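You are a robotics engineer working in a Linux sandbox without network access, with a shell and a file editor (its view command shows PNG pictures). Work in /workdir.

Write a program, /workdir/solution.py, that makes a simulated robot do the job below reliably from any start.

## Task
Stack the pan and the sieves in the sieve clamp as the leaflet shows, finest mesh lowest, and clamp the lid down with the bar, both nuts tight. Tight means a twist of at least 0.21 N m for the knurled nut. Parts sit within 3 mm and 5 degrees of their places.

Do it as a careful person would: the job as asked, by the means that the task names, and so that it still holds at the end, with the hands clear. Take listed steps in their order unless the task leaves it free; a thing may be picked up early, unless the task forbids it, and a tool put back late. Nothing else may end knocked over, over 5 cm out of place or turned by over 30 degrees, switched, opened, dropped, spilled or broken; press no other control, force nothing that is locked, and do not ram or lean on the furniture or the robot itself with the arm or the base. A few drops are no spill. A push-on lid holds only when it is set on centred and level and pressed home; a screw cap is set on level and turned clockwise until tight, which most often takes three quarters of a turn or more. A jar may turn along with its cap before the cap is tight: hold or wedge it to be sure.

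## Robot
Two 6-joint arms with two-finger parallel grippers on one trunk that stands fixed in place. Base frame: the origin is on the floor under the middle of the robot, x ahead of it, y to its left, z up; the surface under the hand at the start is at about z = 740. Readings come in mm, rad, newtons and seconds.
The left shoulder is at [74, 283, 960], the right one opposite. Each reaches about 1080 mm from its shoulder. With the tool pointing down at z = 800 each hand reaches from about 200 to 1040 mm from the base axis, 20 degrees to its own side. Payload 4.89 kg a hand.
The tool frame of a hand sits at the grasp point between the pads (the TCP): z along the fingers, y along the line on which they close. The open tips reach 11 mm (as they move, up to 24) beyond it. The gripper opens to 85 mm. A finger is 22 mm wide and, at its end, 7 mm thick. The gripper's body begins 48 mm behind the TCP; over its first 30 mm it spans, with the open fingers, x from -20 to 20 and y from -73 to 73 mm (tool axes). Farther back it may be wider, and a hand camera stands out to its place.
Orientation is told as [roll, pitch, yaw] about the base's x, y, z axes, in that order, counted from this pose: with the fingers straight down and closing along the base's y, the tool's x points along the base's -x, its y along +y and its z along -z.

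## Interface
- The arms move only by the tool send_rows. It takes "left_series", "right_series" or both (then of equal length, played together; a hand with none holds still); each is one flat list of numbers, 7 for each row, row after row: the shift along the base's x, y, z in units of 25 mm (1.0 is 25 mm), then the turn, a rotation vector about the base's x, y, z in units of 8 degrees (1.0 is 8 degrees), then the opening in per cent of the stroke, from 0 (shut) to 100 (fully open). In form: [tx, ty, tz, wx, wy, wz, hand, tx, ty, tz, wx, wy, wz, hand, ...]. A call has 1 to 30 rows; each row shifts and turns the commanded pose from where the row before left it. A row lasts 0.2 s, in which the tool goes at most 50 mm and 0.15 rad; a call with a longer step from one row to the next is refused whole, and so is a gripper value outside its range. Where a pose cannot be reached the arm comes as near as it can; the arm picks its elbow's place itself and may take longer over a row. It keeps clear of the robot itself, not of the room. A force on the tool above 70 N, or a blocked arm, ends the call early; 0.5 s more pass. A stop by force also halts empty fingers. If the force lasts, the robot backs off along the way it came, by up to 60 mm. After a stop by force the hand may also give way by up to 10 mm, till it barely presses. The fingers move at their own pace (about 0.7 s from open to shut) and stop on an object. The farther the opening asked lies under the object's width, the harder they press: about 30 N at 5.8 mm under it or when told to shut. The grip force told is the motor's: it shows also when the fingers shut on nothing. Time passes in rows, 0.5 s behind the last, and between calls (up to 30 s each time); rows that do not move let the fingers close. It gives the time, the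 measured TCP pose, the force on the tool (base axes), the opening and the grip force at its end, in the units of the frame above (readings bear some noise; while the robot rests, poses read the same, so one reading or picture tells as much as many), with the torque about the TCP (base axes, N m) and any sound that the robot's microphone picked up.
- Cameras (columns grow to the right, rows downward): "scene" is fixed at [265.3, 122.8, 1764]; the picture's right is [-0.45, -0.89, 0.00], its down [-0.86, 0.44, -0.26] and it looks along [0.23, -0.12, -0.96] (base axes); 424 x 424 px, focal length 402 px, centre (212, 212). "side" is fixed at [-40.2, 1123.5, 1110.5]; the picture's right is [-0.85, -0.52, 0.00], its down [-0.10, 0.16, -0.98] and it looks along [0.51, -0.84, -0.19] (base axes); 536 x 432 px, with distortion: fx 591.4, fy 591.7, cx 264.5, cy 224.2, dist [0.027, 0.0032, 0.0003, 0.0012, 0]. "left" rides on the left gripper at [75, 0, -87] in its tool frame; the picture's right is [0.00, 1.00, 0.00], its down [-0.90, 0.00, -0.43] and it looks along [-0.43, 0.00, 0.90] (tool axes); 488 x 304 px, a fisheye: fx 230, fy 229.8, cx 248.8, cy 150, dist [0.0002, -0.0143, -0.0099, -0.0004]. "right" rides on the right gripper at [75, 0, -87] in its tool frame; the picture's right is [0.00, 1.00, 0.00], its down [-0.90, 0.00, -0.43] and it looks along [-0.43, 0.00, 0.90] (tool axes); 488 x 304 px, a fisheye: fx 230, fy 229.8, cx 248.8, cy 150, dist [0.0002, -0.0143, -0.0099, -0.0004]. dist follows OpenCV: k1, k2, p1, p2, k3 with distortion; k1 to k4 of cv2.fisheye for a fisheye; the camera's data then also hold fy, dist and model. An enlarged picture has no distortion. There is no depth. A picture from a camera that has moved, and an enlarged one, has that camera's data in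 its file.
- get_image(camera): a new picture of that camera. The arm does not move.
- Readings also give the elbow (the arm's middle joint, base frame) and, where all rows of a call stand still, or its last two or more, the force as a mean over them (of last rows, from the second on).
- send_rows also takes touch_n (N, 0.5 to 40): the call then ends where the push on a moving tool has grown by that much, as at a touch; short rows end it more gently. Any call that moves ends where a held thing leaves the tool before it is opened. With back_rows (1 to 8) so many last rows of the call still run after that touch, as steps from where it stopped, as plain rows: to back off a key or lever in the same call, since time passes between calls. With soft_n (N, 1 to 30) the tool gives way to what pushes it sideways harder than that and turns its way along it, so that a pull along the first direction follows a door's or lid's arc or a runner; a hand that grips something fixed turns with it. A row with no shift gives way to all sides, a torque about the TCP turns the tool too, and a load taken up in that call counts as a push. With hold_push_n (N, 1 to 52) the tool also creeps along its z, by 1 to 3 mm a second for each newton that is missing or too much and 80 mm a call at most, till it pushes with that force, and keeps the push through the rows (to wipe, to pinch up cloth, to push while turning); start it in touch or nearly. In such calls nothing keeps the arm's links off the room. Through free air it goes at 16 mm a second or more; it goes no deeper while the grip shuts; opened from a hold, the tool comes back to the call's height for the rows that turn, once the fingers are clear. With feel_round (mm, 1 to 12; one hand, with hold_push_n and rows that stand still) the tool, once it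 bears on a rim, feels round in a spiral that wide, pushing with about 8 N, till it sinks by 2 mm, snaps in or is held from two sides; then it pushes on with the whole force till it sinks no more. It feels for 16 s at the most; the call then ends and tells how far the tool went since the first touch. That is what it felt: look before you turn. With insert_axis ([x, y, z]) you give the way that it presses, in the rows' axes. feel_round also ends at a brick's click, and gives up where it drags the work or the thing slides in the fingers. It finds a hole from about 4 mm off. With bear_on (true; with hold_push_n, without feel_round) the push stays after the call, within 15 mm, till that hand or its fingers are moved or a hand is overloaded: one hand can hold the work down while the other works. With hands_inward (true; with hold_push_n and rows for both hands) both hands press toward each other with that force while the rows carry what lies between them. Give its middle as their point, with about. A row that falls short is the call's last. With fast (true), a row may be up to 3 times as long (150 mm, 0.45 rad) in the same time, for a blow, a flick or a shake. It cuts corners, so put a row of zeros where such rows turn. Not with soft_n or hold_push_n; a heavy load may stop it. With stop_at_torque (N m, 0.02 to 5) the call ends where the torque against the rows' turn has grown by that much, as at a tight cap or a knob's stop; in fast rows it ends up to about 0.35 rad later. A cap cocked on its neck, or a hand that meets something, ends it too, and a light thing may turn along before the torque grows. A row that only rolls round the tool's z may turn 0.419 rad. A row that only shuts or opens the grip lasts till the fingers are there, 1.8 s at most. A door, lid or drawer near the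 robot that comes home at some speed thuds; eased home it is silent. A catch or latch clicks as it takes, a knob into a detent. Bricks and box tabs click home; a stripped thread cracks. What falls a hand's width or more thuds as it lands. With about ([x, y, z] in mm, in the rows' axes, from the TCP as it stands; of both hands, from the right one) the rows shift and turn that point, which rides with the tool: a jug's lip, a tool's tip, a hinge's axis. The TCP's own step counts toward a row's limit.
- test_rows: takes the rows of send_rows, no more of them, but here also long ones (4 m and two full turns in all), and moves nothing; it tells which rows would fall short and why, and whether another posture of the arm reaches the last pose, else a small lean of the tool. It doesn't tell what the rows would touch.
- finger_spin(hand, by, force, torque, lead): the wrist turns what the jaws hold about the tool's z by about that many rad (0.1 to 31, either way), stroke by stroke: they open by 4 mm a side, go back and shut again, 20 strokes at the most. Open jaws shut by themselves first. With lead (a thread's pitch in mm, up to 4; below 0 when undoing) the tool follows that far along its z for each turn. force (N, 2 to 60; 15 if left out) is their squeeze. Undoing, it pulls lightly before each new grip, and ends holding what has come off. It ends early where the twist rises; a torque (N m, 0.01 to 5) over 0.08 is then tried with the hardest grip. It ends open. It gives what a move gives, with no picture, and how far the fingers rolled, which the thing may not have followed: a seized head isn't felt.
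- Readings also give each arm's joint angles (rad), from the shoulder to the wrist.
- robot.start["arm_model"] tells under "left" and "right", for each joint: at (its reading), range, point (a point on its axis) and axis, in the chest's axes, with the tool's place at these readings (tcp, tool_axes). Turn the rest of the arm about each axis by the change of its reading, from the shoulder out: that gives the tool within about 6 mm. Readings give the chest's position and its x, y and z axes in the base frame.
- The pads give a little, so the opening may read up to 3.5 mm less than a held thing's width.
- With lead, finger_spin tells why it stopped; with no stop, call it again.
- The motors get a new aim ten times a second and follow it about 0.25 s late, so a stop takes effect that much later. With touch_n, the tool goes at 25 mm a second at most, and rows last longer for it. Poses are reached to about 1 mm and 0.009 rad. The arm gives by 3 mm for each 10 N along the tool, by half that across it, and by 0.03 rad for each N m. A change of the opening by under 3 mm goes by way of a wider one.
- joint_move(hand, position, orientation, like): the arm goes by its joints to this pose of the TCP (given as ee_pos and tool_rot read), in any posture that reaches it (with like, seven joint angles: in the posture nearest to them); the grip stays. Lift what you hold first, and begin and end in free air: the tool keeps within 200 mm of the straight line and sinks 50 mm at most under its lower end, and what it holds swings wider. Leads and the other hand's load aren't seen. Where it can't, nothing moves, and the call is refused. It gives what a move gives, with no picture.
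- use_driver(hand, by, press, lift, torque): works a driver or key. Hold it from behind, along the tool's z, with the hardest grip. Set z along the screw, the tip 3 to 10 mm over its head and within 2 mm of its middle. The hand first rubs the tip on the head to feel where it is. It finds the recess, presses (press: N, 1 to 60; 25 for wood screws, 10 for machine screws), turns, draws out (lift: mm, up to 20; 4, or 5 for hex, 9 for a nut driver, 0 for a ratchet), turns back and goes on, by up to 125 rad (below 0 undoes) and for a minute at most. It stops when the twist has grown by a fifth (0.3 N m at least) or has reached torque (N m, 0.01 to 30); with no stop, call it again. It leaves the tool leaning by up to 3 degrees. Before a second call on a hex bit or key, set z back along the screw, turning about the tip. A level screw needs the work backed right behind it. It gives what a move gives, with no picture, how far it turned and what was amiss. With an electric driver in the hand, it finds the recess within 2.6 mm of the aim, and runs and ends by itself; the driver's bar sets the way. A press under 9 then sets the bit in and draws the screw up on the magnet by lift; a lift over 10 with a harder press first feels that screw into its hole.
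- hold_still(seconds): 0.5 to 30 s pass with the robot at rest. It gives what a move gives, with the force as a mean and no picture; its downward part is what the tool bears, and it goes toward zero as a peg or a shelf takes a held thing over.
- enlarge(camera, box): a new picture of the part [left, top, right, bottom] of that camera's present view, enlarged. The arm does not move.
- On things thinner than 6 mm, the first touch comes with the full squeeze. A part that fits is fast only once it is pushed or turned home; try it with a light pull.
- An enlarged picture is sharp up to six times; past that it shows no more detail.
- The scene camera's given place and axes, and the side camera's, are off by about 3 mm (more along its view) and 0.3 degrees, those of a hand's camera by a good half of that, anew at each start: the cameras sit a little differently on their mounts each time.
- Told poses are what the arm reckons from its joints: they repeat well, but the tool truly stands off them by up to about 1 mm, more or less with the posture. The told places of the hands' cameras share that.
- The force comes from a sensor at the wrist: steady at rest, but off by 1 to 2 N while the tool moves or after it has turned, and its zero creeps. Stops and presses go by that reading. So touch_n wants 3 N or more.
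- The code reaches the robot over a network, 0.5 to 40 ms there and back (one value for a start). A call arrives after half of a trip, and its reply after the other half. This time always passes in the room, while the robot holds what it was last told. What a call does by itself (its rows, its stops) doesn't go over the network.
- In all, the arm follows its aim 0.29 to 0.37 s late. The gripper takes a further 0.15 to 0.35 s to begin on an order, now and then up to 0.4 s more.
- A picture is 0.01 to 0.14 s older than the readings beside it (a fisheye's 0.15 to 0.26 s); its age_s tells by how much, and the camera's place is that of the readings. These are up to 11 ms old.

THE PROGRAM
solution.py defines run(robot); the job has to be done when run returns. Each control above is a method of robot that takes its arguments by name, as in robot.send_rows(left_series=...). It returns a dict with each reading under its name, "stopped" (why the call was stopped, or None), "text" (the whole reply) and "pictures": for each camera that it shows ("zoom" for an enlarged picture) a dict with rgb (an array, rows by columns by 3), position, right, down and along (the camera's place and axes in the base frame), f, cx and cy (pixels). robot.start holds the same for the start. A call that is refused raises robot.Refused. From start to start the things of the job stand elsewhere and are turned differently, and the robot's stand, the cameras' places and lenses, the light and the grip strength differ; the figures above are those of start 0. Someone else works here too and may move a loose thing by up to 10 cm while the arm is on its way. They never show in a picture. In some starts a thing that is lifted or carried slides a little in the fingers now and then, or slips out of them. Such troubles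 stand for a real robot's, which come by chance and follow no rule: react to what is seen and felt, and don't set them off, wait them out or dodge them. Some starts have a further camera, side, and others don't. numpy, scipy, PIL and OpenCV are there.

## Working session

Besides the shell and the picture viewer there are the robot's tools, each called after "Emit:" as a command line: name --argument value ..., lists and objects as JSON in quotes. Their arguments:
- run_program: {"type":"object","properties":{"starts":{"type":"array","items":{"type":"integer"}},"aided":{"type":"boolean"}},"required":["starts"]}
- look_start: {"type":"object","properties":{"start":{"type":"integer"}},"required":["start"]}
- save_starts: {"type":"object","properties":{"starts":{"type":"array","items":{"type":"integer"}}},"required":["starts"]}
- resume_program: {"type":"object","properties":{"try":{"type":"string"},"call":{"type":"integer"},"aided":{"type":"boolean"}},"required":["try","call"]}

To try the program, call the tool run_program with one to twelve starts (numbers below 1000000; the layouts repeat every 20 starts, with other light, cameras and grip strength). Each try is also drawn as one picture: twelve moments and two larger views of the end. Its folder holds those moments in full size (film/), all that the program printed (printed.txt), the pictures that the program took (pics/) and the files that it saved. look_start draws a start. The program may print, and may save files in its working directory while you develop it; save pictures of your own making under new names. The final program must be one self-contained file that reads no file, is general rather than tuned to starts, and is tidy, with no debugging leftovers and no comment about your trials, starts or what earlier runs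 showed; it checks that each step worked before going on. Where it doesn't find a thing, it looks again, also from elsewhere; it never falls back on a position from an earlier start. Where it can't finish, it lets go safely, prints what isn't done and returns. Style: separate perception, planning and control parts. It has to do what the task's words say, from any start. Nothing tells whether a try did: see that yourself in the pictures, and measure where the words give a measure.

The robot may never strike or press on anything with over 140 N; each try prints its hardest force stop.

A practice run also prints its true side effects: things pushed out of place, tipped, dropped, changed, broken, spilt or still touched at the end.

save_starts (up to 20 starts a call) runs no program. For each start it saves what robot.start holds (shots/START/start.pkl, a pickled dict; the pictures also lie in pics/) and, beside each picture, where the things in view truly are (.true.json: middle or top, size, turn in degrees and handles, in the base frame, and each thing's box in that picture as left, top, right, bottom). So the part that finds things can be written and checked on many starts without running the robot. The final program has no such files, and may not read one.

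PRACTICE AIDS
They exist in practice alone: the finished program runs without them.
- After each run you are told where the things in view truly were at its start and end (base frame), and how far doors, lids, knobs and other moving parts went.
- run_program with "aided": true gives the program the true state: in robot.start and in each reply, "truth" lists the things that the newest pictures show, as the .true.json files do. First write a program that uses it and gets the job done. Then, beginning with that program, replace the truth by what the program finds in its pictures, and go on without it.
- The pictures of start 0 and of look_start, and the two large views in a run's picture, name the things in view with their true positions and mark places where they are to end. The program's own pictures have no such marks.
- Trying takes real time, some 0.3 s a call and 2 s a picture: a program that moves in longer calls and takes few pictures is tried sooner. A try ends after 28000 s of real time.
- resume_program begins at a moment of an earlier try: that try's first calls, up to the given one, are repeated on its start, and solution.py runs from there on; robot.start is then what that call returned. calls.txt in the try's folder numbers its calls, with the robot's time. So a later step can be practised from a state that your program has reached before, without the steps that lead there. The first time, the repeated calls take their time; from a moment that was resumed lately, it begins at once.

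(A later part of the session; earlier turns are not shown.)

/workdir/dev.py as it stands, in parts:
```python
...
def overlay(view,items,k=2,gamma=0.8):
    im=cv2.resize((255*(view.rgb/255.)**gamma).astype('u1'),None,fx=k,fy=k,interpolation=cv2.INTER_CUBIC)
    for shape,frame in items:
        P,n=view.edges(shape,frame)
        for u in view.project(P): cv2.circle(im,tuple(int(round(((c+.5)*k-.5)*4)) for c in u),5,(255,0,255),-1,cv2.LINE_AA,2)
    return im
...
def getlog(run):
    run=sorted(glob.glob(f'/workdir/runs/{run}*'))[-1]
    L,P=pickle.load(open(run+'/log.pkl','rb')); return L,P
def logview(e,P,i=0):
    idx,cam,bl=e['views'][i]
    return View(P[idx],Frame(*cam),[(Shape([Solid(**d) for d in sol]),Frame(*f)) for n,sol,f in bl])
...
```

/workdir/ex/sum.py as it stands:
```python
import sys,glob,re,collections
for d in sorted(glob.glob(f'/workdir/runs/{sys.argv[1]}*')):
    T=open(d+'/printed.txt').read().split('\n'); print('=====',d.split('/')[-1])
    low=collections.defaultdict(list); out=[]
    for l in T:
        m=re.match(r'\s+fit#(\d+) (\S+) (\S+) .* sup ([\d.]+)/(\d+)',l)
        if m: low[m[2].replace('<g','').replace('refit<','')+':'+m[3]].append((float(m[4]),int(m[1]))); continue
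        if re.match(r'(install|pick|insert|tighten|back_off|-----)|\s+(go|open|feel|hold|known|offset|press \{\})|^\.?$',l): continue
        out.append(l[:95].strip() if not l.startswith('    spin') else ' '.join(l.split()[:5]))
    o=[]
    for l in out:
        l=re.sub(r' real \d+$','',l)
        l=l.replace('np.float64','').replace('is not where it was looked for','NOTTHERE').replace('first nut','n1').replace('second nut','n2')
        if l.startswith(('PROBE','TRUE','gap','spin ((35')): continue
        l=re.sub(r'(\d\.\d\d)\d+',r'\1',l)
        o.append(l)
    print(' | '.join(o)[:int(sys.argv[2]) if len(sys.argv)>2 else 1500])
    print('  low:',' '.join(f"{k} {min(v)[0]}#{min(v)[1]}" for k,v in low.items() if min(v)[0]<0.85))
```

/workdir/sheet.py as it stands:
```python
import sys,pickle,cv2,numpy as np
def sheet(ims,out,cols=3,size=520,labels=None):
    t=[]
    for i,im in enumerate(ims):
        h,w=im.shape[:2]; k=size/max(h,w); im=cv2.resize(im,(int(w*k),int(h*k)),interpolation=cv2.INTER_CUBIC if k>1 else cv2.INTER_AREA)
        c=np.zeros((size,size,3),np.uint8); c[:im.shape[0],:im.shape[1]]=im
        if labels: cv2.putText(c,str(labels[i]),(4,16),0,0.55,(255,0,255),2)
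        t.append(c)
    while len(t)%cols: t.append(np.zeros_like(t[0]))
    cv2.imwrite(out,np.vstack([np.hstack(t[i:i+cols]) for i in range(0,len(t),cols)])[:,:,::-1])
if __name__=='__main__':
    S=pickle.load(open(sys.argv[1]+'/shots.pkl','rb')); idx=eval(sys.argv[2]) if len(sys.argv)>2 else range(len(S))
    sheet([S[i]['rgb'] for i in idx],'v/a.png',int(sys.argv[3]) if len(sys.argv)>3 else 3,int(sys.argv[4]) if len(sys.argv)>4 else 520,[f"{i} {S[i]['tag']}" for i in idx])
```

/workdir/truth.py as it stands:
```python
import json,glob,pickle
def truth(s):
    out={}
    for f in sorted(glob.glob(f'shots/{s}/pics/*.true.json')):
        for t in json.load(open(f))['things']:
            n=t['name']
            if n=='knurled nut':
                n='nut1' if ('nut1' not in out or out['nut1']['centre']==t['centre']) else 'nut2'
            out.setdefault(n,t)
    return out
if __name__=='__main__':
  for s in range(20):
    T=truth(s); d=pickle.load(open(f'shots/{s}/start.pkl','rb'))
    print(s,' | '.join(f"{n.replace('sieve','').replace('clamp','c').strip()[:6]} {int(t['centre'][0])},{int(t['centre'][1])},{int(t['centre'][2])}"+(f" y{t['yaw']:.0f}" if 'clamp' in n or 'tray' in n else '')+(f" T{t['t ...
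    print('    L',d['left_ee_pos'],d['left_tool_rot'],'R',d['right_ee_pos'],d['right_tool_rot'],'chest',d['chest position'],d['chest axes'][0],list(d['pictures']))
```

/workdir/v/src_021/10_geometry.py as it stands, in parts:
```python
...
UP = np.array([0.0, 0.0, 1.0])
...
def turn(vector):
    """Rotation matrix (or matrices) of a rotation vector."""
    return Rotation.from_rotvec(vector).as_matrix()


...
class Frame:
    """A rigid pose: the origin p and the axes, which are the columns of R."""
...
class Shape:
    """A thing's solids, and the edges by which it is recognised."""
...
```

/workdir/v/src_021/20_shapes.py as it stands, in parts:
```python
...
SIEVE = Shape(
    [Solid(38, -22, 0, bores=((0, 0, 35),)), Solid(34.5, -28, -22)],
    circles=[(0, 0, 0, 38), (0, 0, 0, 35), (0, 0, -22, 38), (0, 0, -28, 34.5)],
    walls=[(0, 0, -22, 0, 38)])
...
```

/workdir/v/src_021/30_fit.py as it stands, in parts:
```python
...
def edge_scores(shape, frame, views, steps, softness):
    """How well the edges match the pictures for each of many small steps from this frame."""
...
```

```bash
cd /workdir && python3 ex/sum.py 022 2600 | sed -E 's/\| (spin|twist)[^|]*//g'
```

```text
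===== 022_start148
survey | DROP yellow sieve 0.86 [ 531.    11.4 1018.4] | SOUND ['heard: thud'] | yellow sieve: the yellow sieve left the fingers | survey | DROP lid 0.97 [576.6 -28.1 976.3] | lid: the lid left the fingers | survey | search_likely lid | DROP n1 0.98 [646.5  -7.2 997.3] | n1: the n1 left the fingers | survey | n1: the n1 NOTTHERE | survey | n1: the seat of the n1 cannot be made out | survey | n1: the seat of the n1 cannot be made out | survey | n1: the seat of the n1 cannot be made out | survey | n1: the n1 left the fingers | survey | set_aside right | set_aside left | n1: the n1 left the fingers | survey | set_aside right | set_aside left | n1: the seat of the n1 cannot be made out | gave up on the n1 | set_aside left | Not done: the n1 is not in the clamp; the n2 is not in the clamp; the n1 | END real 1042 cpu 205 | 
  low: check_clamp:CLAMP+ 0.75#99 sight<check_clamp:ROD_TIP 0.77#43 sight<sight_seat:CLAMP 0.84#9 sight<sight_seat:SIEVE 0.81#61 hover:NUT 0.16#89 sight<check_clamp:ROD_TIP_IN_BAR 0.81#100 sight<sight_seat:ROD_TIP_IN_BAR 0.7#97
===== 022_start149
survey | DROP orange sieve 0.71 [ 595.1  130.8 1012.4] | SOUND ['heard: thud'] | orange sieve: the orange sieve left the fingers | survey | press {'feel_round': 2.5} l [530.3  52.6 925.5] yaw -75 tilt 0.6 F[-0.4, -2.1, 7.3] w 75.9 | press {'feel_round': 2.5} l [533.5  52.8 925.3] yaw -73 tilt 0.5 F[-1.4, -0.7, 8.8] w 75.9 | red sieve: the red sieve sits askew | drag red sieve | red sieve: the red sieve can be neither grasped nor slid as it lies | drag red sieve | red sieve: the red sieve can be neither grasped nor slid as it lies | drag red sieve | red sieve: the red sieve can be neither grasped nor slid as it lies | drag red sieve | red sieve: the red sieve can be neither grasped nor slid as it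 lies | drag red sieve | red sieve: the red sieve can be neither grasped nor slid as it lies | drag red sieve | red sieve: the red sieve can be neither grasped nor slid as it lies | drag red sieve | red sieve: the red sieve can be neither grasped nor slid as it lies | gave up on the red sieve | Not done: the red sieve is not in the clamp; the lid is not in the clamp; the bar is not in the | END real 662 cpu 109 | 
  low: check_clamp:CLAMP+ 0.83#22 check_seated:SIEVE 0.8#66 sight<sight_seat:SIEVE 0.62#63
===== 022_start154
survey | DROP yellow sieve 0.7 [543.5  -2.1 984. ] | SOUND ['heard: thud'] | yellow sieve: the yellow sieve left the fingers | survey | lid: the lid NOTTHERE | survey | DROP lid 0.22 [656.9 229.1 796.8] | lid: the lid left the fingers | survey | bar: the fingers did not get down round the bar | drag bar | DROP n2 0.36 [ 613.8 -356.   870.5] | SOUND ['heard: thud'] | n2: the n2 left the fingers | survey | set_aside right | set_aside right | n2: the fingers did not get down round the n2 | drag n2 | n2: the n2 can be neither grasped nor slid as it lies | set_aside right | set_aside right | set_aside right | Done. | END real 1655 cpu 175 | 
  low: check_clamp:CLAMP+ 0.66#91 inspect:LID 0.09#63 measure_hold:LID 0.83#71 inspect:NUT 0.84#100 sight<check_clamp:ROD_TIP_IN_BAR 0.75#122 sight<sight_seat:ROD_TIP_IN_BAR 0.81#124
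===== 022_start155
survey | orange sieve: the orange sieve NOTTHERE | survey | DROP red sieve 0.95 [ 774.9 -137.2 1019.3] | SOUND ['heard: thud'] | red sieve: the red sieve left the fingers | survey | search_likely red sieve | DROP lid 0.1 [694.4 176.  797.5] | lid: the lid left the fingers | survey | DROP n1 0.52 [ 674.2 -296.6  913.7] | SOUND ['heard: thud'] | n1: the n1 left the fingers | survey | set_aside right | set_aside right | Done. | END real 1459 cpu 139 | 
  low: hover:SIEVE 0.56#45 check_clamp:CLAMP+ 0.71#87 sight<check_clamp:ROD_TIP 0.8#68 sight<sight_seat:SIEVE 0.84#17 inspect:LID 0.83#60 measure_hold:BAR 0.79#77 sight<sight_seat:ROD_TIP 0.82#78
===== 022_start156
survey | pan: the pan NOTTHERE | survey | DROP green sieve 0.09 [ 624.  -474.8  815.6] | green sieve: the green sieve left the fingers | survey | DROP bar 0.94 [ 597.5 -198.1  970.2] | bar: the bar left the fingers | survey | search_likely bar | search_table bar | bar: the bar NOTTHERE | survey | search_likely bar | search_table bar | bar: the bar NOTTHERE | survey | search_likely bar | bar: the bar NOTTHERE | survey | search_likely bar | search_table bar | bar: the bar NOTTHERE | survey | search_likely bar | bar: the bar NOTTHERE | survey | search_likely bar | bar: the bar NOTTHERE | survey | search_likely bar | bar: the bar NOTTHERE | gave up on the bar | Not done: the bar is not in the clamp; the n1 is not in the clamp; the n2 is not | END real 846 cpu 185 | 
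  low: hover:SIEVE 0.34#4 sight<sight_seat:CLAMP 0.84#12 inspect:BAR 0.05#79
===== 022_start157
survey | DROP purple sieve 0.4 [720.7 138.7 945.7] | SOUND ['heard: thud'] | purple sieve: the purple sieve left the fingers | survey | purple sieve: the purple sieve NOTTHERE | survey | search_likely purple sieve | search_table purple sieve | purple sieve: the purple sieve NOTTHERE | survey | search_likely purple sieve | search_table purple sieve | purple sieve: the purple sieve NOTTHERE | survey | search_likely purple sieve | search_table purple sieve | yellow sieve: no grasp of the yellow sieve was found | DROP lid 0.57 [599.4  87.5 915. ] | SOUND ['heard: thud'] | lid: the lid left the fingers | survey | DROP n1 0.51 [ 792.9 -245.9  964.9] | SOUND ['heard: thud'] | n1: the n1 left the fingers | survey | n1: the fingers did not get down round the n1 | drag n1 | n1: the n1 can be neither grasped nor slid as it lies | drag n1 | n1: the n1 can be neither grasped nor slid as it lies | n1: the fingers did not get down round the n1 | drag n1 | n1: the n1 can be neither grasped nor slid as it lies | set_aside right | set_aside right | Done. | END real 1872 cpu 216 | 
  low: inspect:SIEVE 0.26#24 hover:SIEVE 0.65#28 check_clamp:CLAMP+ 0.8#126 sight<sight_seat:CLAMP 0.81#9 sight<sight_seat:SIEVE 0.84#55 sight<check_clamp:ROD_TIP_IN_BAR 0.82#135
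```

```bash
cd /workdir && awk '/DROP orange/,/drag red/' runs/022_start149/printed.txt | cut -c1-200 | grep -v '^    open' | head -90
```

```text
DROP orange sieve 0.71 [ 595.1  130.8 1012.4]
SOUND ['heard: thud']
orange sieve: the orange sieve left the fingers
back_off real 302
    go 1 l [ 530.8   52.8 1084.7] yaw 16 tilt 0.3 F[0.2, -0.2, -1.1] w 0.0 t 270.5   err [-0.1  0.1  0.1]
install orange sieve real 303
survey real 303
    go 3 l [250.4 498.9 900.5] yaw -90 tilt 0.2 F[-1.2, 2.7, 0.4] w 0.0 t 275.8   err [ 0.4 -1.1  0.5]
  fit#46 find_leaflet<survey LEAFLET p[884.2  39.7 742.4] d[83.2 -8.3  0.4] tilt 60.0 yaw -0.2 sup 0.90/338 0.4s
  known {'clamp': [531.0, 52.0], 'orange ': [738.0, 149.0], 'red sie': [592.0, 263.0], 'lid': [457.0, 347.0], 'bar': [536.0, -296.0], 'first n': [818.0, -47.0], 'second ': [693.0, -237.0], 'first t': 
pick orange sieve real 324
    go 3 l [676.5 115.  869.2] yaw 29 tilt 0.3 F[0.6, -1.3, -0.6] w 0.0 t 294.4   err [-0.3 -0.6 -0.8]
  fit#47 inspect SIEVE p[735.9 152.3 762.6] d[-2.1  2.9 -7.4] tilt 1.0 yaw -0.1 sup 0.89/206 1.2s
    go 3 l [735.8 153.2 803.3] yaw -65 tilt 0.2 F[-1.1, 2.1, 0.1] w 85.1 t 303.1   err [-0.1  0.9  0.2]
  fit#48 refit<hover SIEVE p[735.9 151.9 762.4] d[ 0.  -0.5 -0.2] tilt 0.8 yaw -15.1 sup 0.94/197 0.2s
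    go 1 l [736.2 151.6 793. ] yaw -62 tilt 0.2 F[-1.2, 2.2, 0.5] w 85.1 t 304.9   err [ 0.3 -0.3  0.1]
    feel l [736.  152.1 757.4] yaw -62 tilt 0.2 F[-0.1, -0.4, 0.0] w 85.1 t 307.6  
    go 1 l [736.1 151.8 802.3] yaw -62 tilt 0.2 F[0.3, -0.2, -1.1] w 75.9 t 312.1   err [ 0.1 -0.3 -0.2]
  fit#49 measure_hold<g SIEVE p[-0.5  0.   6.8] d[-0.5  0.   2.3] tilt 0.2 yaw 50.0 sup 0.90/162 0.1s
  hold [-0.5  0.   6.8] tilt 0.0 yaw 50.0
insert left real 347
    go 3 l [531.   53.1 981.5] yaw 6 tilt 0.1 F[1.6, -2.1, -1.1] w 75.9 t 317.5   err [-0.6  0.8  0.3]
  fit#50 refit<check_clamp CLAMP+ p[531.   52.5 758. ] d[-0.1  0.3  0. ] tilt 0.0 yaw 55.6 sup 0.96/243 0.2s
  fit#51 sight<check_clamp ROD_TIP p[496.2   1.1 946. ] d[ 0.2 -0.3  0. ] tilt 0.0 yaw 55.6 sup 0.92/85 0.1s
    go 2 l [532.4  51.9 927.6] yaw 6 tilt 0.4 F[1.4, -2.4, -1.0] w 75.9 t 320.1   err [ 0.7 -0.4 -0.6]
  fit#52 measure_hold<g SIEVE p[-0.6 -0.   7. ] d[-0.2 -0.   0.2] tilt 0.1 yaw 50.0 sup 0.90/163 0.1s
  hold [-0.6 -0.   7. ] tilt 0.0 yaw 50.0
  fit#53 sight<sight_seat SIEVE p[530.5  52.4 874. ] d[-0.8  0.2  0. ] tilt 0.0 yaw 55.6 sup 0.93/103 0.1s
  offset [-0.4  0.1  0. ]
    go 2 l [531.   53.1 898.2] yaw 5 tilt 0.1 F[1.4, -2.1, -1.4] w 75.9 t 322.7   err [-0.5  0.7  0.2]
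    feel l [531.   53.  891.7] yaw 5 tilt 0.0 F[-0.2, -0.5, 0.9] w 75.9 t 324.0 stopped in row 4 (left hand): the force on the tool changed by as much 
    press {} l [531.2  53.  891.4] yaw 5 tilt 0.3 F[-1.0, -0.1, 7.2] w 75.9 t 325.7   
    go 1 l [530.9  53.1 933.2] yaw 5 tilt 0.2 F[0.1, -0.2, -0.1] w 85.1 t 329.6   err [-0.2  0.3 -3.2]
  fit#54 refit<check_seated SIEVE p[531.2  52.9 896. ] d[-0.   0.6 -0. ] tilt 0.5 yaw 55.6 sup 0.95/196 0.2s
install red sieve real 369
pick red sieve real 369
    go 3 l [519.9 268.3 870.2] yaw -2 tilt 0.2 F[-0.3, 0.2, 0.0] w 85.1 t 334.7   err [-0.  -0.5  0.2]
  fit#55 inspect SIEVE p[586.4 264.2 771. ] d[-3.4 -2.   1. ] tilt 0.0 yaw 0.0 sup 0.99/201 1.4s
    go 3 l [586.5 264.5 811.1] yaw -41 tilt 0.2 F[-1.1, 1.4, 0.4] w 85.1 t 340.4   err [ 0.1  0.3 -0.4]
  fit#56 refit<hover SIEVE p[586.4 264.1 771.5] d[-0.  -0.2  0.5] tilt 0.2 yaw 89.0 sup 0.96/197 0.5s
    go 1 l [586.7 264.2 802. ] yaw -40 tilt 0.3 F[-1.1, 1.0, 0.6] w 85.1 t 342.3   err [0.3 0.1 0. ]
    feel l [587.2 264.4 767.6] yaw -40 tilt 0.3 F[0.2, 0.4, 0.2] w 85.1 t 345.0  
    go 1 l [586.5 264.2 812.2] yaw -40 tilt 0.2 F[-0.2, 0.4, -1.0] w 75.9 t 349.2   err [-0.7 -0.2 -0.7]
  fit#57 measure_hold<g SIEVE p[0.1 0.1 3.3] d[ 0.1  0.1 -1.2] tilt 0.3 yaw 130.0 sup 0.98/168 0.1s
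  hold [0.1 0.1 3.3] tilt 0.0 yaw 130.0
insert left real 386
    go 3 l [531.1  51.6 984. ] yaw -74 tilt 0.1 F[-0.5, 1.4, -0.2] w 75.9 t 353.6   err [ 0.  -0.7 -0.7]
  fit#58 refit<check_clamp CLAMP+ p[530.9  52.3 758. ] d[-0.3 -0.   0. ] tilt 0.0 yaw 55.8 sup 0.89/242 0.2s
  fit#59 sight<check_clamp ROD_TIP p[565.9 103.2 946. ] d[ 0.1 -0.3  0. ] tilt 0.0 yaw 55.8 sup 0.95/86 0.1s
    go 2 l [531.   52.1 954. ] yaw -74 tilt 0.1 F[0.2, 1.1, 0.1] w 75.9 t 356.0   err [0.1 0.2 0.3]
  fit#60 measure_hold<g SIEVE p[-0.   0.1  3.4] d[-0.1 -0.1  0.1] tilt 0.1 yaw 130.0 sup 0.98/166 0.2s
  hold [-0.   0.1  3.4] tilt 0.0 yaw 130.0
  fit#61 sight<sight_seat SIEVE p[531.1  53.1 896. ] d[0.1 1.2 0. ] tilt 0.0 yaw 55.8 sup 0.95/105 0.1s
  offset [0.  0.8 0. ]
    go 2 l [531.   52.6 925.3] yaw -74 tilt 0.3 F[-0.7, 1.6, 5.3] w 75.9 t 358.6   err [-0.  -0.   1.7]
    feel l [531.1  52.6 925.2] yaw -74 tilt 0.4 F[0.2, -0.3, 0.6] w 75.9 t 359.6 stopped in row 2 (left hand): the force on the tool changed by as much 
    press {} l [531.1  52.5 925.2] yaw -74 tilt 0.4 F[-1.5, 0.7, 6.8] w 75.9 t 361.3   
    press {'feel_round': 2.5} l [530.3  52.6 925.5] yaw -75 tilt 0.6 F[-0.4, -2.1, 7.3] w 75.9 t 378.2   
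    go 1 l [529.7  53.8 934.6] yaw -74 tilt 0.4 F[0.0, 0.4, -0.8] w 75.9 t 380.1   err [-0.6  1.2 -2.9]
    go 1 l [531.3  51.9 953.9] yaw -74 tilt 0.4 F[-0.6, 0.2, -1.3] w 75.9 t 381.7   err [0.3 0.  0.3]
  fit#62 measure_hold<g SIEVE p[-0.1  0.1  3.7] d[-0.1  0.   0.2] tilt 0.3 yaw 130.0 sup 0.98/166 0.2s
  hold [-0.1  0.1  3.7] tilt 0.0 yaw 130.0
  fit#63 sight<sight_seat SIEVE p[531.2  52.  896. ] d[0.2 0.1 0. ] tilt 0.0 yaw 55.8 sup 0.62/103 0.1s
  offset [0. 0. 0.]
    go 2 l [530.7  51.2 925.4] yaw -74 tilt 0.2 F[-0.4, 0.3, 4.6] w 75.9 t 384.3   err [-0.3 -0.6  2.1]
    feel l [531.   50.9 925.4] yaw -74 tilt 0.2 F[0.3, -0.5, 1.4] w 75.9 t 385.4 stopped in row 3 (left hand): the force on the tool changed by as much 
    press {} l [531.5  50.9 925.2] yaw -74 tilt 0.2 F[-1.0, 0.1, 9.5] w 75.9 t 387.0   
    press {'feel_round': 2.5} l [533.5  52.8 925.3] yaw -73 tilt 0.5 F[-1.4, -0.7, 8.8] w 75.9 t 403.9   
    go 1 l [533.6  53.  933.5] yaw -74 tilt 0.4 F[-0.2, -0.2, -0.3] w 75.9 t 405.8   err [ 0.1  0.2 -3.8]
    go 1 l [530.4  52.1 953.4] yaw -74 tilt 0.4 F[-0.1, -0.2, -0.5] w 75.9 t 407.4   err [-0.6  0.3  0.1]
  fit#64 measure_hold<g SIEVE p[-0.2  0.   3.9] d[-0.1 -0.   0.2] tilt 0.5 yaw 130.0 sup 0.98/166 0.2s
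  hold [-0.2  0.   3.9] tilt 0.0 yaw 130.0
  fit#65 sight<sight_seat SIEVE p[531.5  52.  896. ] d[0.5 0.1 0. ] tilt 0.0 yaw 55.8 sup 0.67/102 0.1s
  offset [0.1 0.  0. ]
    go 2 l [531.5  52.1 923.2] yaw -74 tilt 0.3 F[0.6, -0.5, -0.2] w 75.9 t 410.1   err [0.3 0.4 0.1]
    feel l [531.4  52.1 911.9] yaw -74 tilt 0.3 F[-0.3, 0.2, -0.1] w 75.9 t 411.6  
    press {} l [531.4  52.  896.9] yaw -74 tilt 0.3 F[-0.3, 0.0, 0.0] w 75.9 t 413.2   
    go 1 l [531.2  52.  941.6] yaw -74 tilt 0.3 F[-0.4, -0.3, -0.1] w 85.1 t 416.8   err [-0.3 -0.3 -0.3]
  fit#66 refit<check_seated SIEVE p[531.5  55.1 899.3] d[  0.5   3.2 -18.7] tilt 1.9 yaw 56.0 sup 0.80/196 0.2s
red sieve: the red sieve sits askew
back_off real 550
    go 1 l [531.2  52.2 966.4] yaw -74 tilt 0.3 F[-0.2, 0.1, -0.7] w 85.1 t 419.1   err [ 0.   0.2 -0.2]
install red sieve real 551
pick red sieve real 551
    go 3 l [ 468.4   84.  1000.3] yaw -24 tilt 0.3 F[0.7, -1.6, -0.2] w 85.1 t 425.4   err [ 0.5 -0.4  1. ]
  fit#67 inspect SIEVE p[531.9  54.9 897.4] d[ 0.4 -0.2 -1.9] tilt 3.9 yaw 16.0 sup 0.96/132 0.9s
drag red sieve real 561
```

View /workdir/runs/022_start149/film.png

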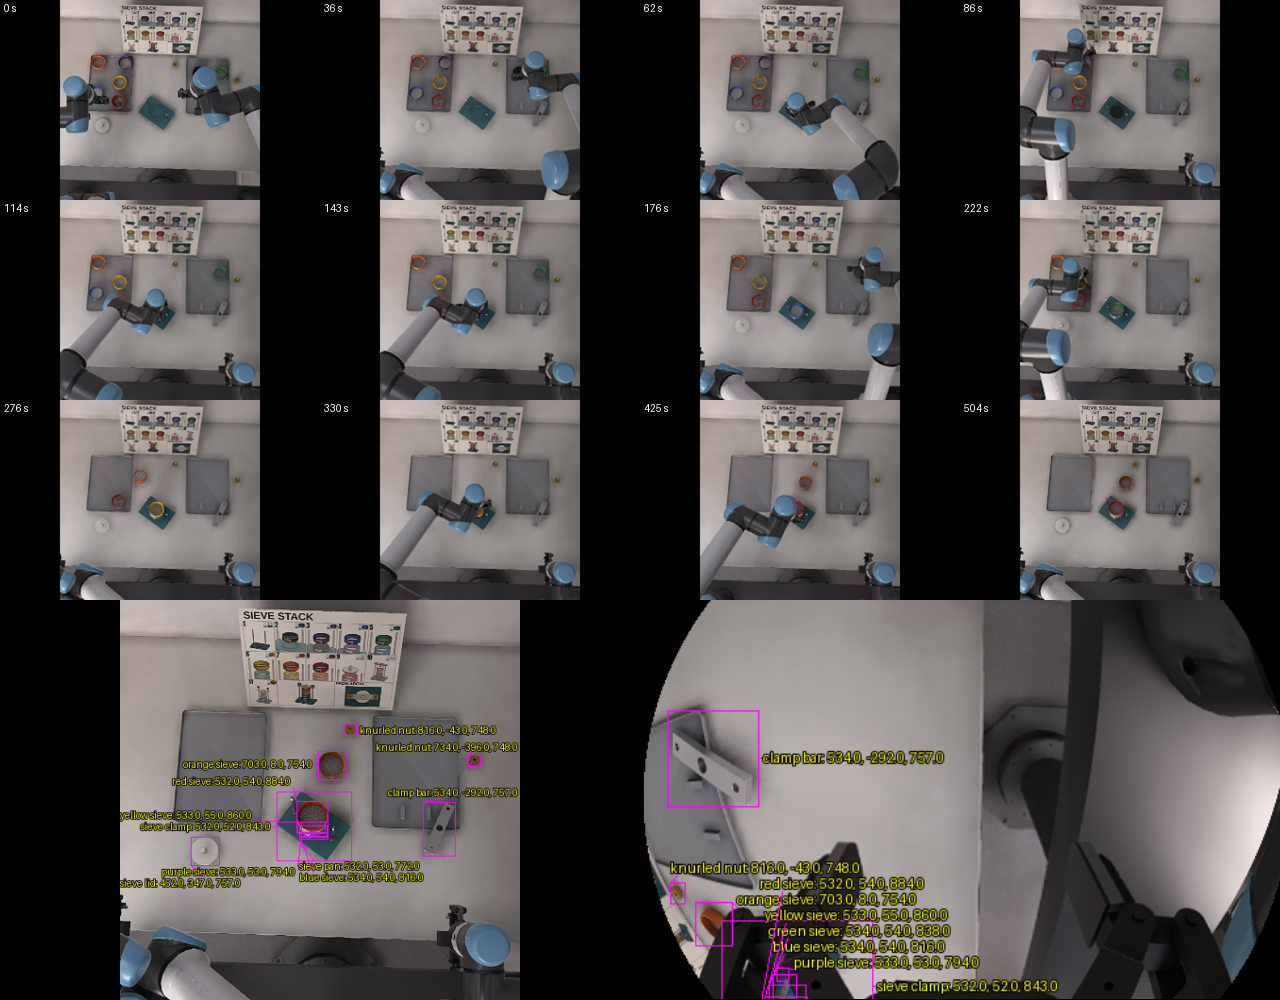

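```bash
cd /workdir && cat > ex/t1.py <<'E'
exec(open('dev.py').read())
L,P=getlog('022_start149')
ims=[]
for i in (47,48,49,54):
    e=L[i]; v=logview(e,P); ims.append(overlay(v,[]))
for i in (47,55):
    e=L[i]; v=logview(e,P); ims.append(overlay(v,[(SIEVE,Frame(*e['fit']))]))
sheet(ims,'v/a.png',3,520,['47','48','49','54','47','55'])
E
python3 ex/t1.py
```

```text
(no output)
```

View /workdir/v/a.png

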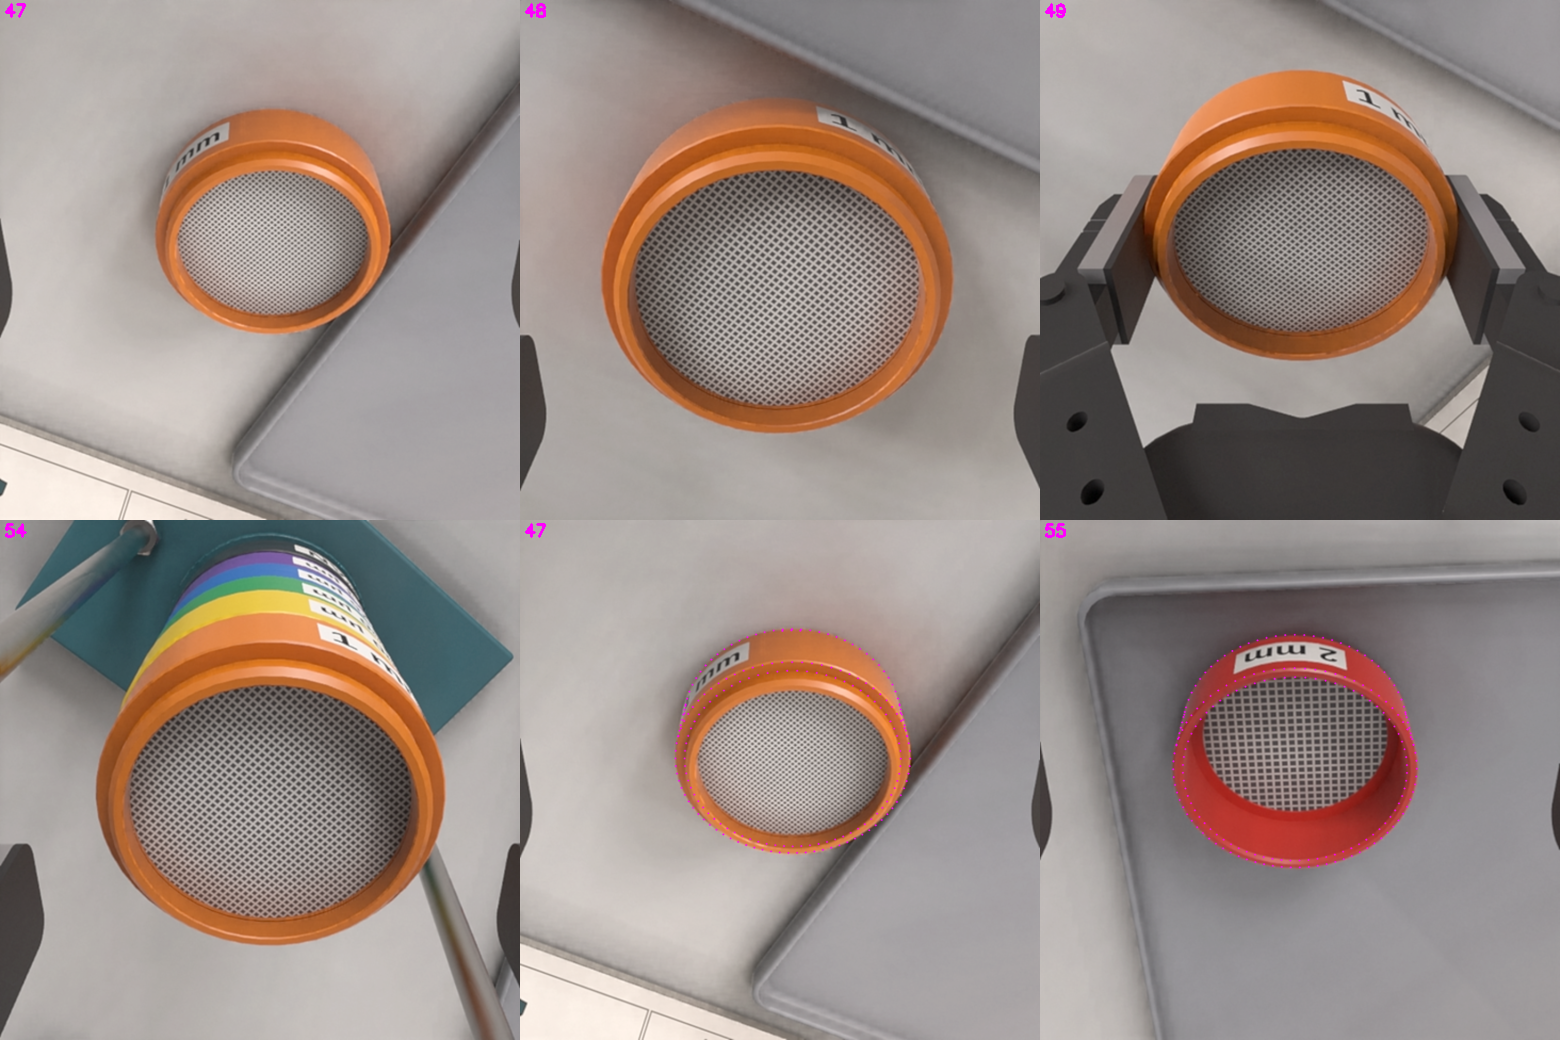

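```bash
cd /workdir && cat > ex/t1.py <<'E'
exec(open('dev.py').read())
L,P=getlog('022_start149')
ims=[]
for i in (47,48,54,55,56):
    e=L[i]; v=logview(e,P); f=Frame(*e['fit'])
    if i<55: f=Frame(f.p-UP*22,turn([np.pi,0,0]))
    res=[]
    zs=np.arange(-30,-14,0.5); rs=np.arange(28,39,0.25)
    S=np.zeros((len(zs),len(rs)))
    for a,z in enumerate(zs):
        for b,r in enumerate(rs):
            S[a,b]=edge_scores(Shape([],circles=[(0,0,z,r)],spacing=2),f,[v],np.zeros((1,6)),0.1)[0]
    from scipy.ndimage import maximum_filter
    pk=[(round(S[a,b],2),zs[a],rs[b]) for a,b in zip(*np.nonzero((S==maximum_filter(S,5))&(S>0.35)))]
    print(i,[tuple(map(float,p)) for p in sorted(pk,reverse=True)[:8]])
E
python3 ex/t1.py
```

```text
47 [(0.96, -22.0, 37.75), (0.91, -26.0, 34.5), (0.89, -26.5, 31.25), (0.88, -28.0, 32.75), (0.86, -24.0, 36.0), (0.82, -20.0, 31.5), (0.8, -18.0, 33.25), (0.76, -16.5, 34.75)]
48 [(0.95, -21.5, 38.0), (0.9, -26.0, 34.5), (0.86, -28.0, 33.0), (0.84, -27.0, 31.25), (0.76, -29.5, 31.75), (0.75, -23.0, 34.75), (0.69, -22.0, 31.25), (0.68, -25.5, 32.5)]
54 [(0.94, -21.5, 38.0), (0.82, -26.0, 34.5), (0.8, -27.0, 31.25), (0.8, -27.5, 33.0), (0.72, -29.0, 31.75), (0.71, -22.5, 34.75), (0.68, -21.0, 31.0), (0.65, -19.0, 32.5)]
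55 [(0.79, -22.5, 37.5), (0.78, -18.5, 31.0), (0.75, -26.0, 36.5), (0.64, -15.0, 31.75), (0.58, -16.5, 29.25), (0.57, -15.5, 28.25), (0.44, -30.0, 34.25), (0.35, -21.5, 29.0)]
56 [(0.83, -19.5, 31.25), (0.7, -23.5, 37.75), (0.65, -19.0, 34.75), (0.6, -28.0, 37.0), (0.57, -17.0, 33.5), (0.5, -14.5, 31.75), (0.38, -25.0, 31.0), (0.37, -16.0, 28.75)]
```

```bash
cd /workdir && for f in runs/01[5-8]*/printed.txt runs/021*/printed.txt; do if grep -q "left the fingers" $f; then echo "== $f"; grep -B7 -A3 "left the fingers" $f | cut -c1-170; fi; done; grep -c "hold" runs/021*/printed.txt
```

```text
== runs/016_start121/printed.txt
    go 1 r [ 523.3 -184.7 1013.7] yaw -31 tilt 9.8 F[3.1, 2.5, -3.3] w 30.1 t 421.9   err [ 0.  -0.1 -0.4]
install bar real 556
survey real 556
    go 3 r [ 249.4 -286.7  899.2] yaw 90 tilt 0.2 F[-7.7, -3.6, 0.2] w 30.1 t 427.6   err [-0.6 -0.7 -0.8]
  fit#78 find_leaflet<survey LEAFLET p[927.3 -86.3 742.4] d[ 6.3 17.7  0.4] tilt 60.0 yaw -0.1 sup 0.96/308 0.4s
  known {'clamp': [536.0, -156.0], 'first ': [748.0, -389.0], 'second': [746.0, 160.0]} missing []
insert right real 576
bar: the bar left the fingers
back_off real 585
    open 40 r [ 356.9 -253.4  949.3] yaw 23 tilt 5.2 F[-1.7, -0.6, -0.9] w 40.0 t 441.3  
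    go 1 r [ 356.9 -253.2  974.6] yaw 23 tilt 5.2 F[-1.5, -0.1, 0.4] w 40.0 t 443.4   err [0.  0.2 0.3]
--
    go 3 r [ 283.1 -251.7  853.3] yaw 9 tilt 0.4 F[-0.8, -0.4, -0.2] w 85.1 t 464.8   err [-0.6  0.2 -0.7]
  fit#80 refit<inspect BAR p[ 355.6 -239.2  751.1] d[ 2.5  2.6 -2.9] tilt 0.6 yaw 14.5 sup 0.98/232 0.2s
    go 3 r [ 355.8 -239.6  811. ] yaw 14 tilt 0.1 F[-1.2, 0.8, -0.7] w 40.3 t 468.6   err [ 0.2 -0.4 -0.3]
  fit#81 refit<hover BAR p[ 354.9 -239.3  751.7] d[-0.7 -0.1  0.7] tilt 4.7 yaw 14.4 sup 0.95/232 0.2s
    go 1 r [ 353.6 -235.   802.6] yaw 15 tilt 4.5 F[-0.8, 0.4, -0.1] w 40.3 t 470.5   err [-0.1  0.4  0.8]
    feel r [ 353.7 -238.4  766.4] yaw 15 tilt 4.5 F[-0.4, -0.9, -0.6] w 40.3 t 473.1  
    open 0 r [ 353.6 -238.4  766.5] yaw 15 tilt 4.4 F[0.3, -0.2, -1.1] w 30.4 t 474.6  
bar: the bar left the fingers
back_off real 625
    open 40 r [ 353.9 -238.3  810.9] yaw 15 tilt 4.5 F[-0.4, -0.3, -0.4] w 40.0 t 478.1  
    go 1 r [ 354.1 -238.3  835.8] yaw 15 tilt 4.5 F[-0.8, -0.6, -1.0] w 40.0 t 480.2   err [ 0.2  0.  -0.1]
== runs/018_start140/printed.txt
    go 1 r [ 624.5 -303.   806. ] yaw -50 tilt 0.2 F[-0.3, 3.9, -1.4] w 40.1 t 425.4   err [-0.  -0.4  0.6]
    feel r [ 624.3 -302.9  770.2] yaw -50 tilt 0.2 F[0.7, -0.4, 0.3] w 40.1 t 428.1  
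    open 0 r [ 624.3 -302.8  770.3] yaw -50 tilt 0.2 F[0.8, -0.2, 0.3] w 29.9 t 429.3  
    go 1 r [ 624.7 -302.8  814.9] yaw -50 tilt 0.2 F[0.3, -0.5, -1.3] w 29.9 t 431.5   err [ 0.4  0.  -0.4]
  fit#79 measure_hold<g NUT p[  0.5  -0.1 -10.6] d[ 0.5 -0.1 -0.4] tilt 0.8 yaw 50.0 sup 0.99/90 0.2s
  hold [  0.5  -0.1 -10.6] tilt 0.0 yaw 50.0
insert right real 645
first nut: the first nut left the fingers
back_off real 648
    go 1 r [585.7 -55.3 982.4] yaw -5 tilt 0.6 F[0.5, -2.5, 0.0] w 0.0 t 436.6   err [ 0.7 -1.7 -1.1]
install first nut real 650
== runs/018_start146/printed.txt
  fit#77 refit<inspect NUT p[ 873.9 -284.3  758.3] d[ 0.8  1.1 -0.7] tilt 17.2 yaw 0.4 sup 0.97/127 0.2s
    open 40 r [ 803.3 -286.1  858.6] yaw 0 tilt 0.2 F[-0.6, 1.9, -0.4] w 40.4 t 410.2  
    go 3 r [ 880.6 -285.3  819.4] yaw 0 tilt 7.1 F[-0.1, 1.7, -0.5] w 40.4 t 413.0   err [ 0.3 -0.2  0. ]
  fit#78 refit<hover NUT p[ 874.1 -283.8  757.4] d[ 0.2  0.5 -0.9] tilt 15.6 yaw 0.3 sup 1.00/126 0.4s
    go 1 r [ 877.8 -283.7  808.9] yaw 0 tilt 5.8 F[-0.5, 1.5, -0.7] w 40.4 t 414.9   err [-0.1  0.5  0.3]
    feel r [ 874.7 -284.4  773.7] yaw 0 tilt 5.8 F[0.2, 0.2, 0.2] w 40.4 t 417.4  
    open 0 r [ 874.7 -284.3  773.8] yaw 0 tilt 5.8 F[0.3, 0.6, 0.5] w 30.0 t 418.6  
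first nut: the first nut left the fingers
back_off real 625
    go 1 r [ 874.1 -284.3  842.7] yaw 0 tilt 5.8 F[0.0, -0.2, 0.0] w 0.0 t 422.6   err [-0.2 -0.1 -0.5]
install first nut real 626
runs/021_start141/printed.txt:46
runs/021_start142/printed.txt:48
runs/021_start145/printed.txt:44
runs/021_start147/printed.txt:44
runs/021_start150/printed.txt:48
runs/021_start151/printed.txt:44
```

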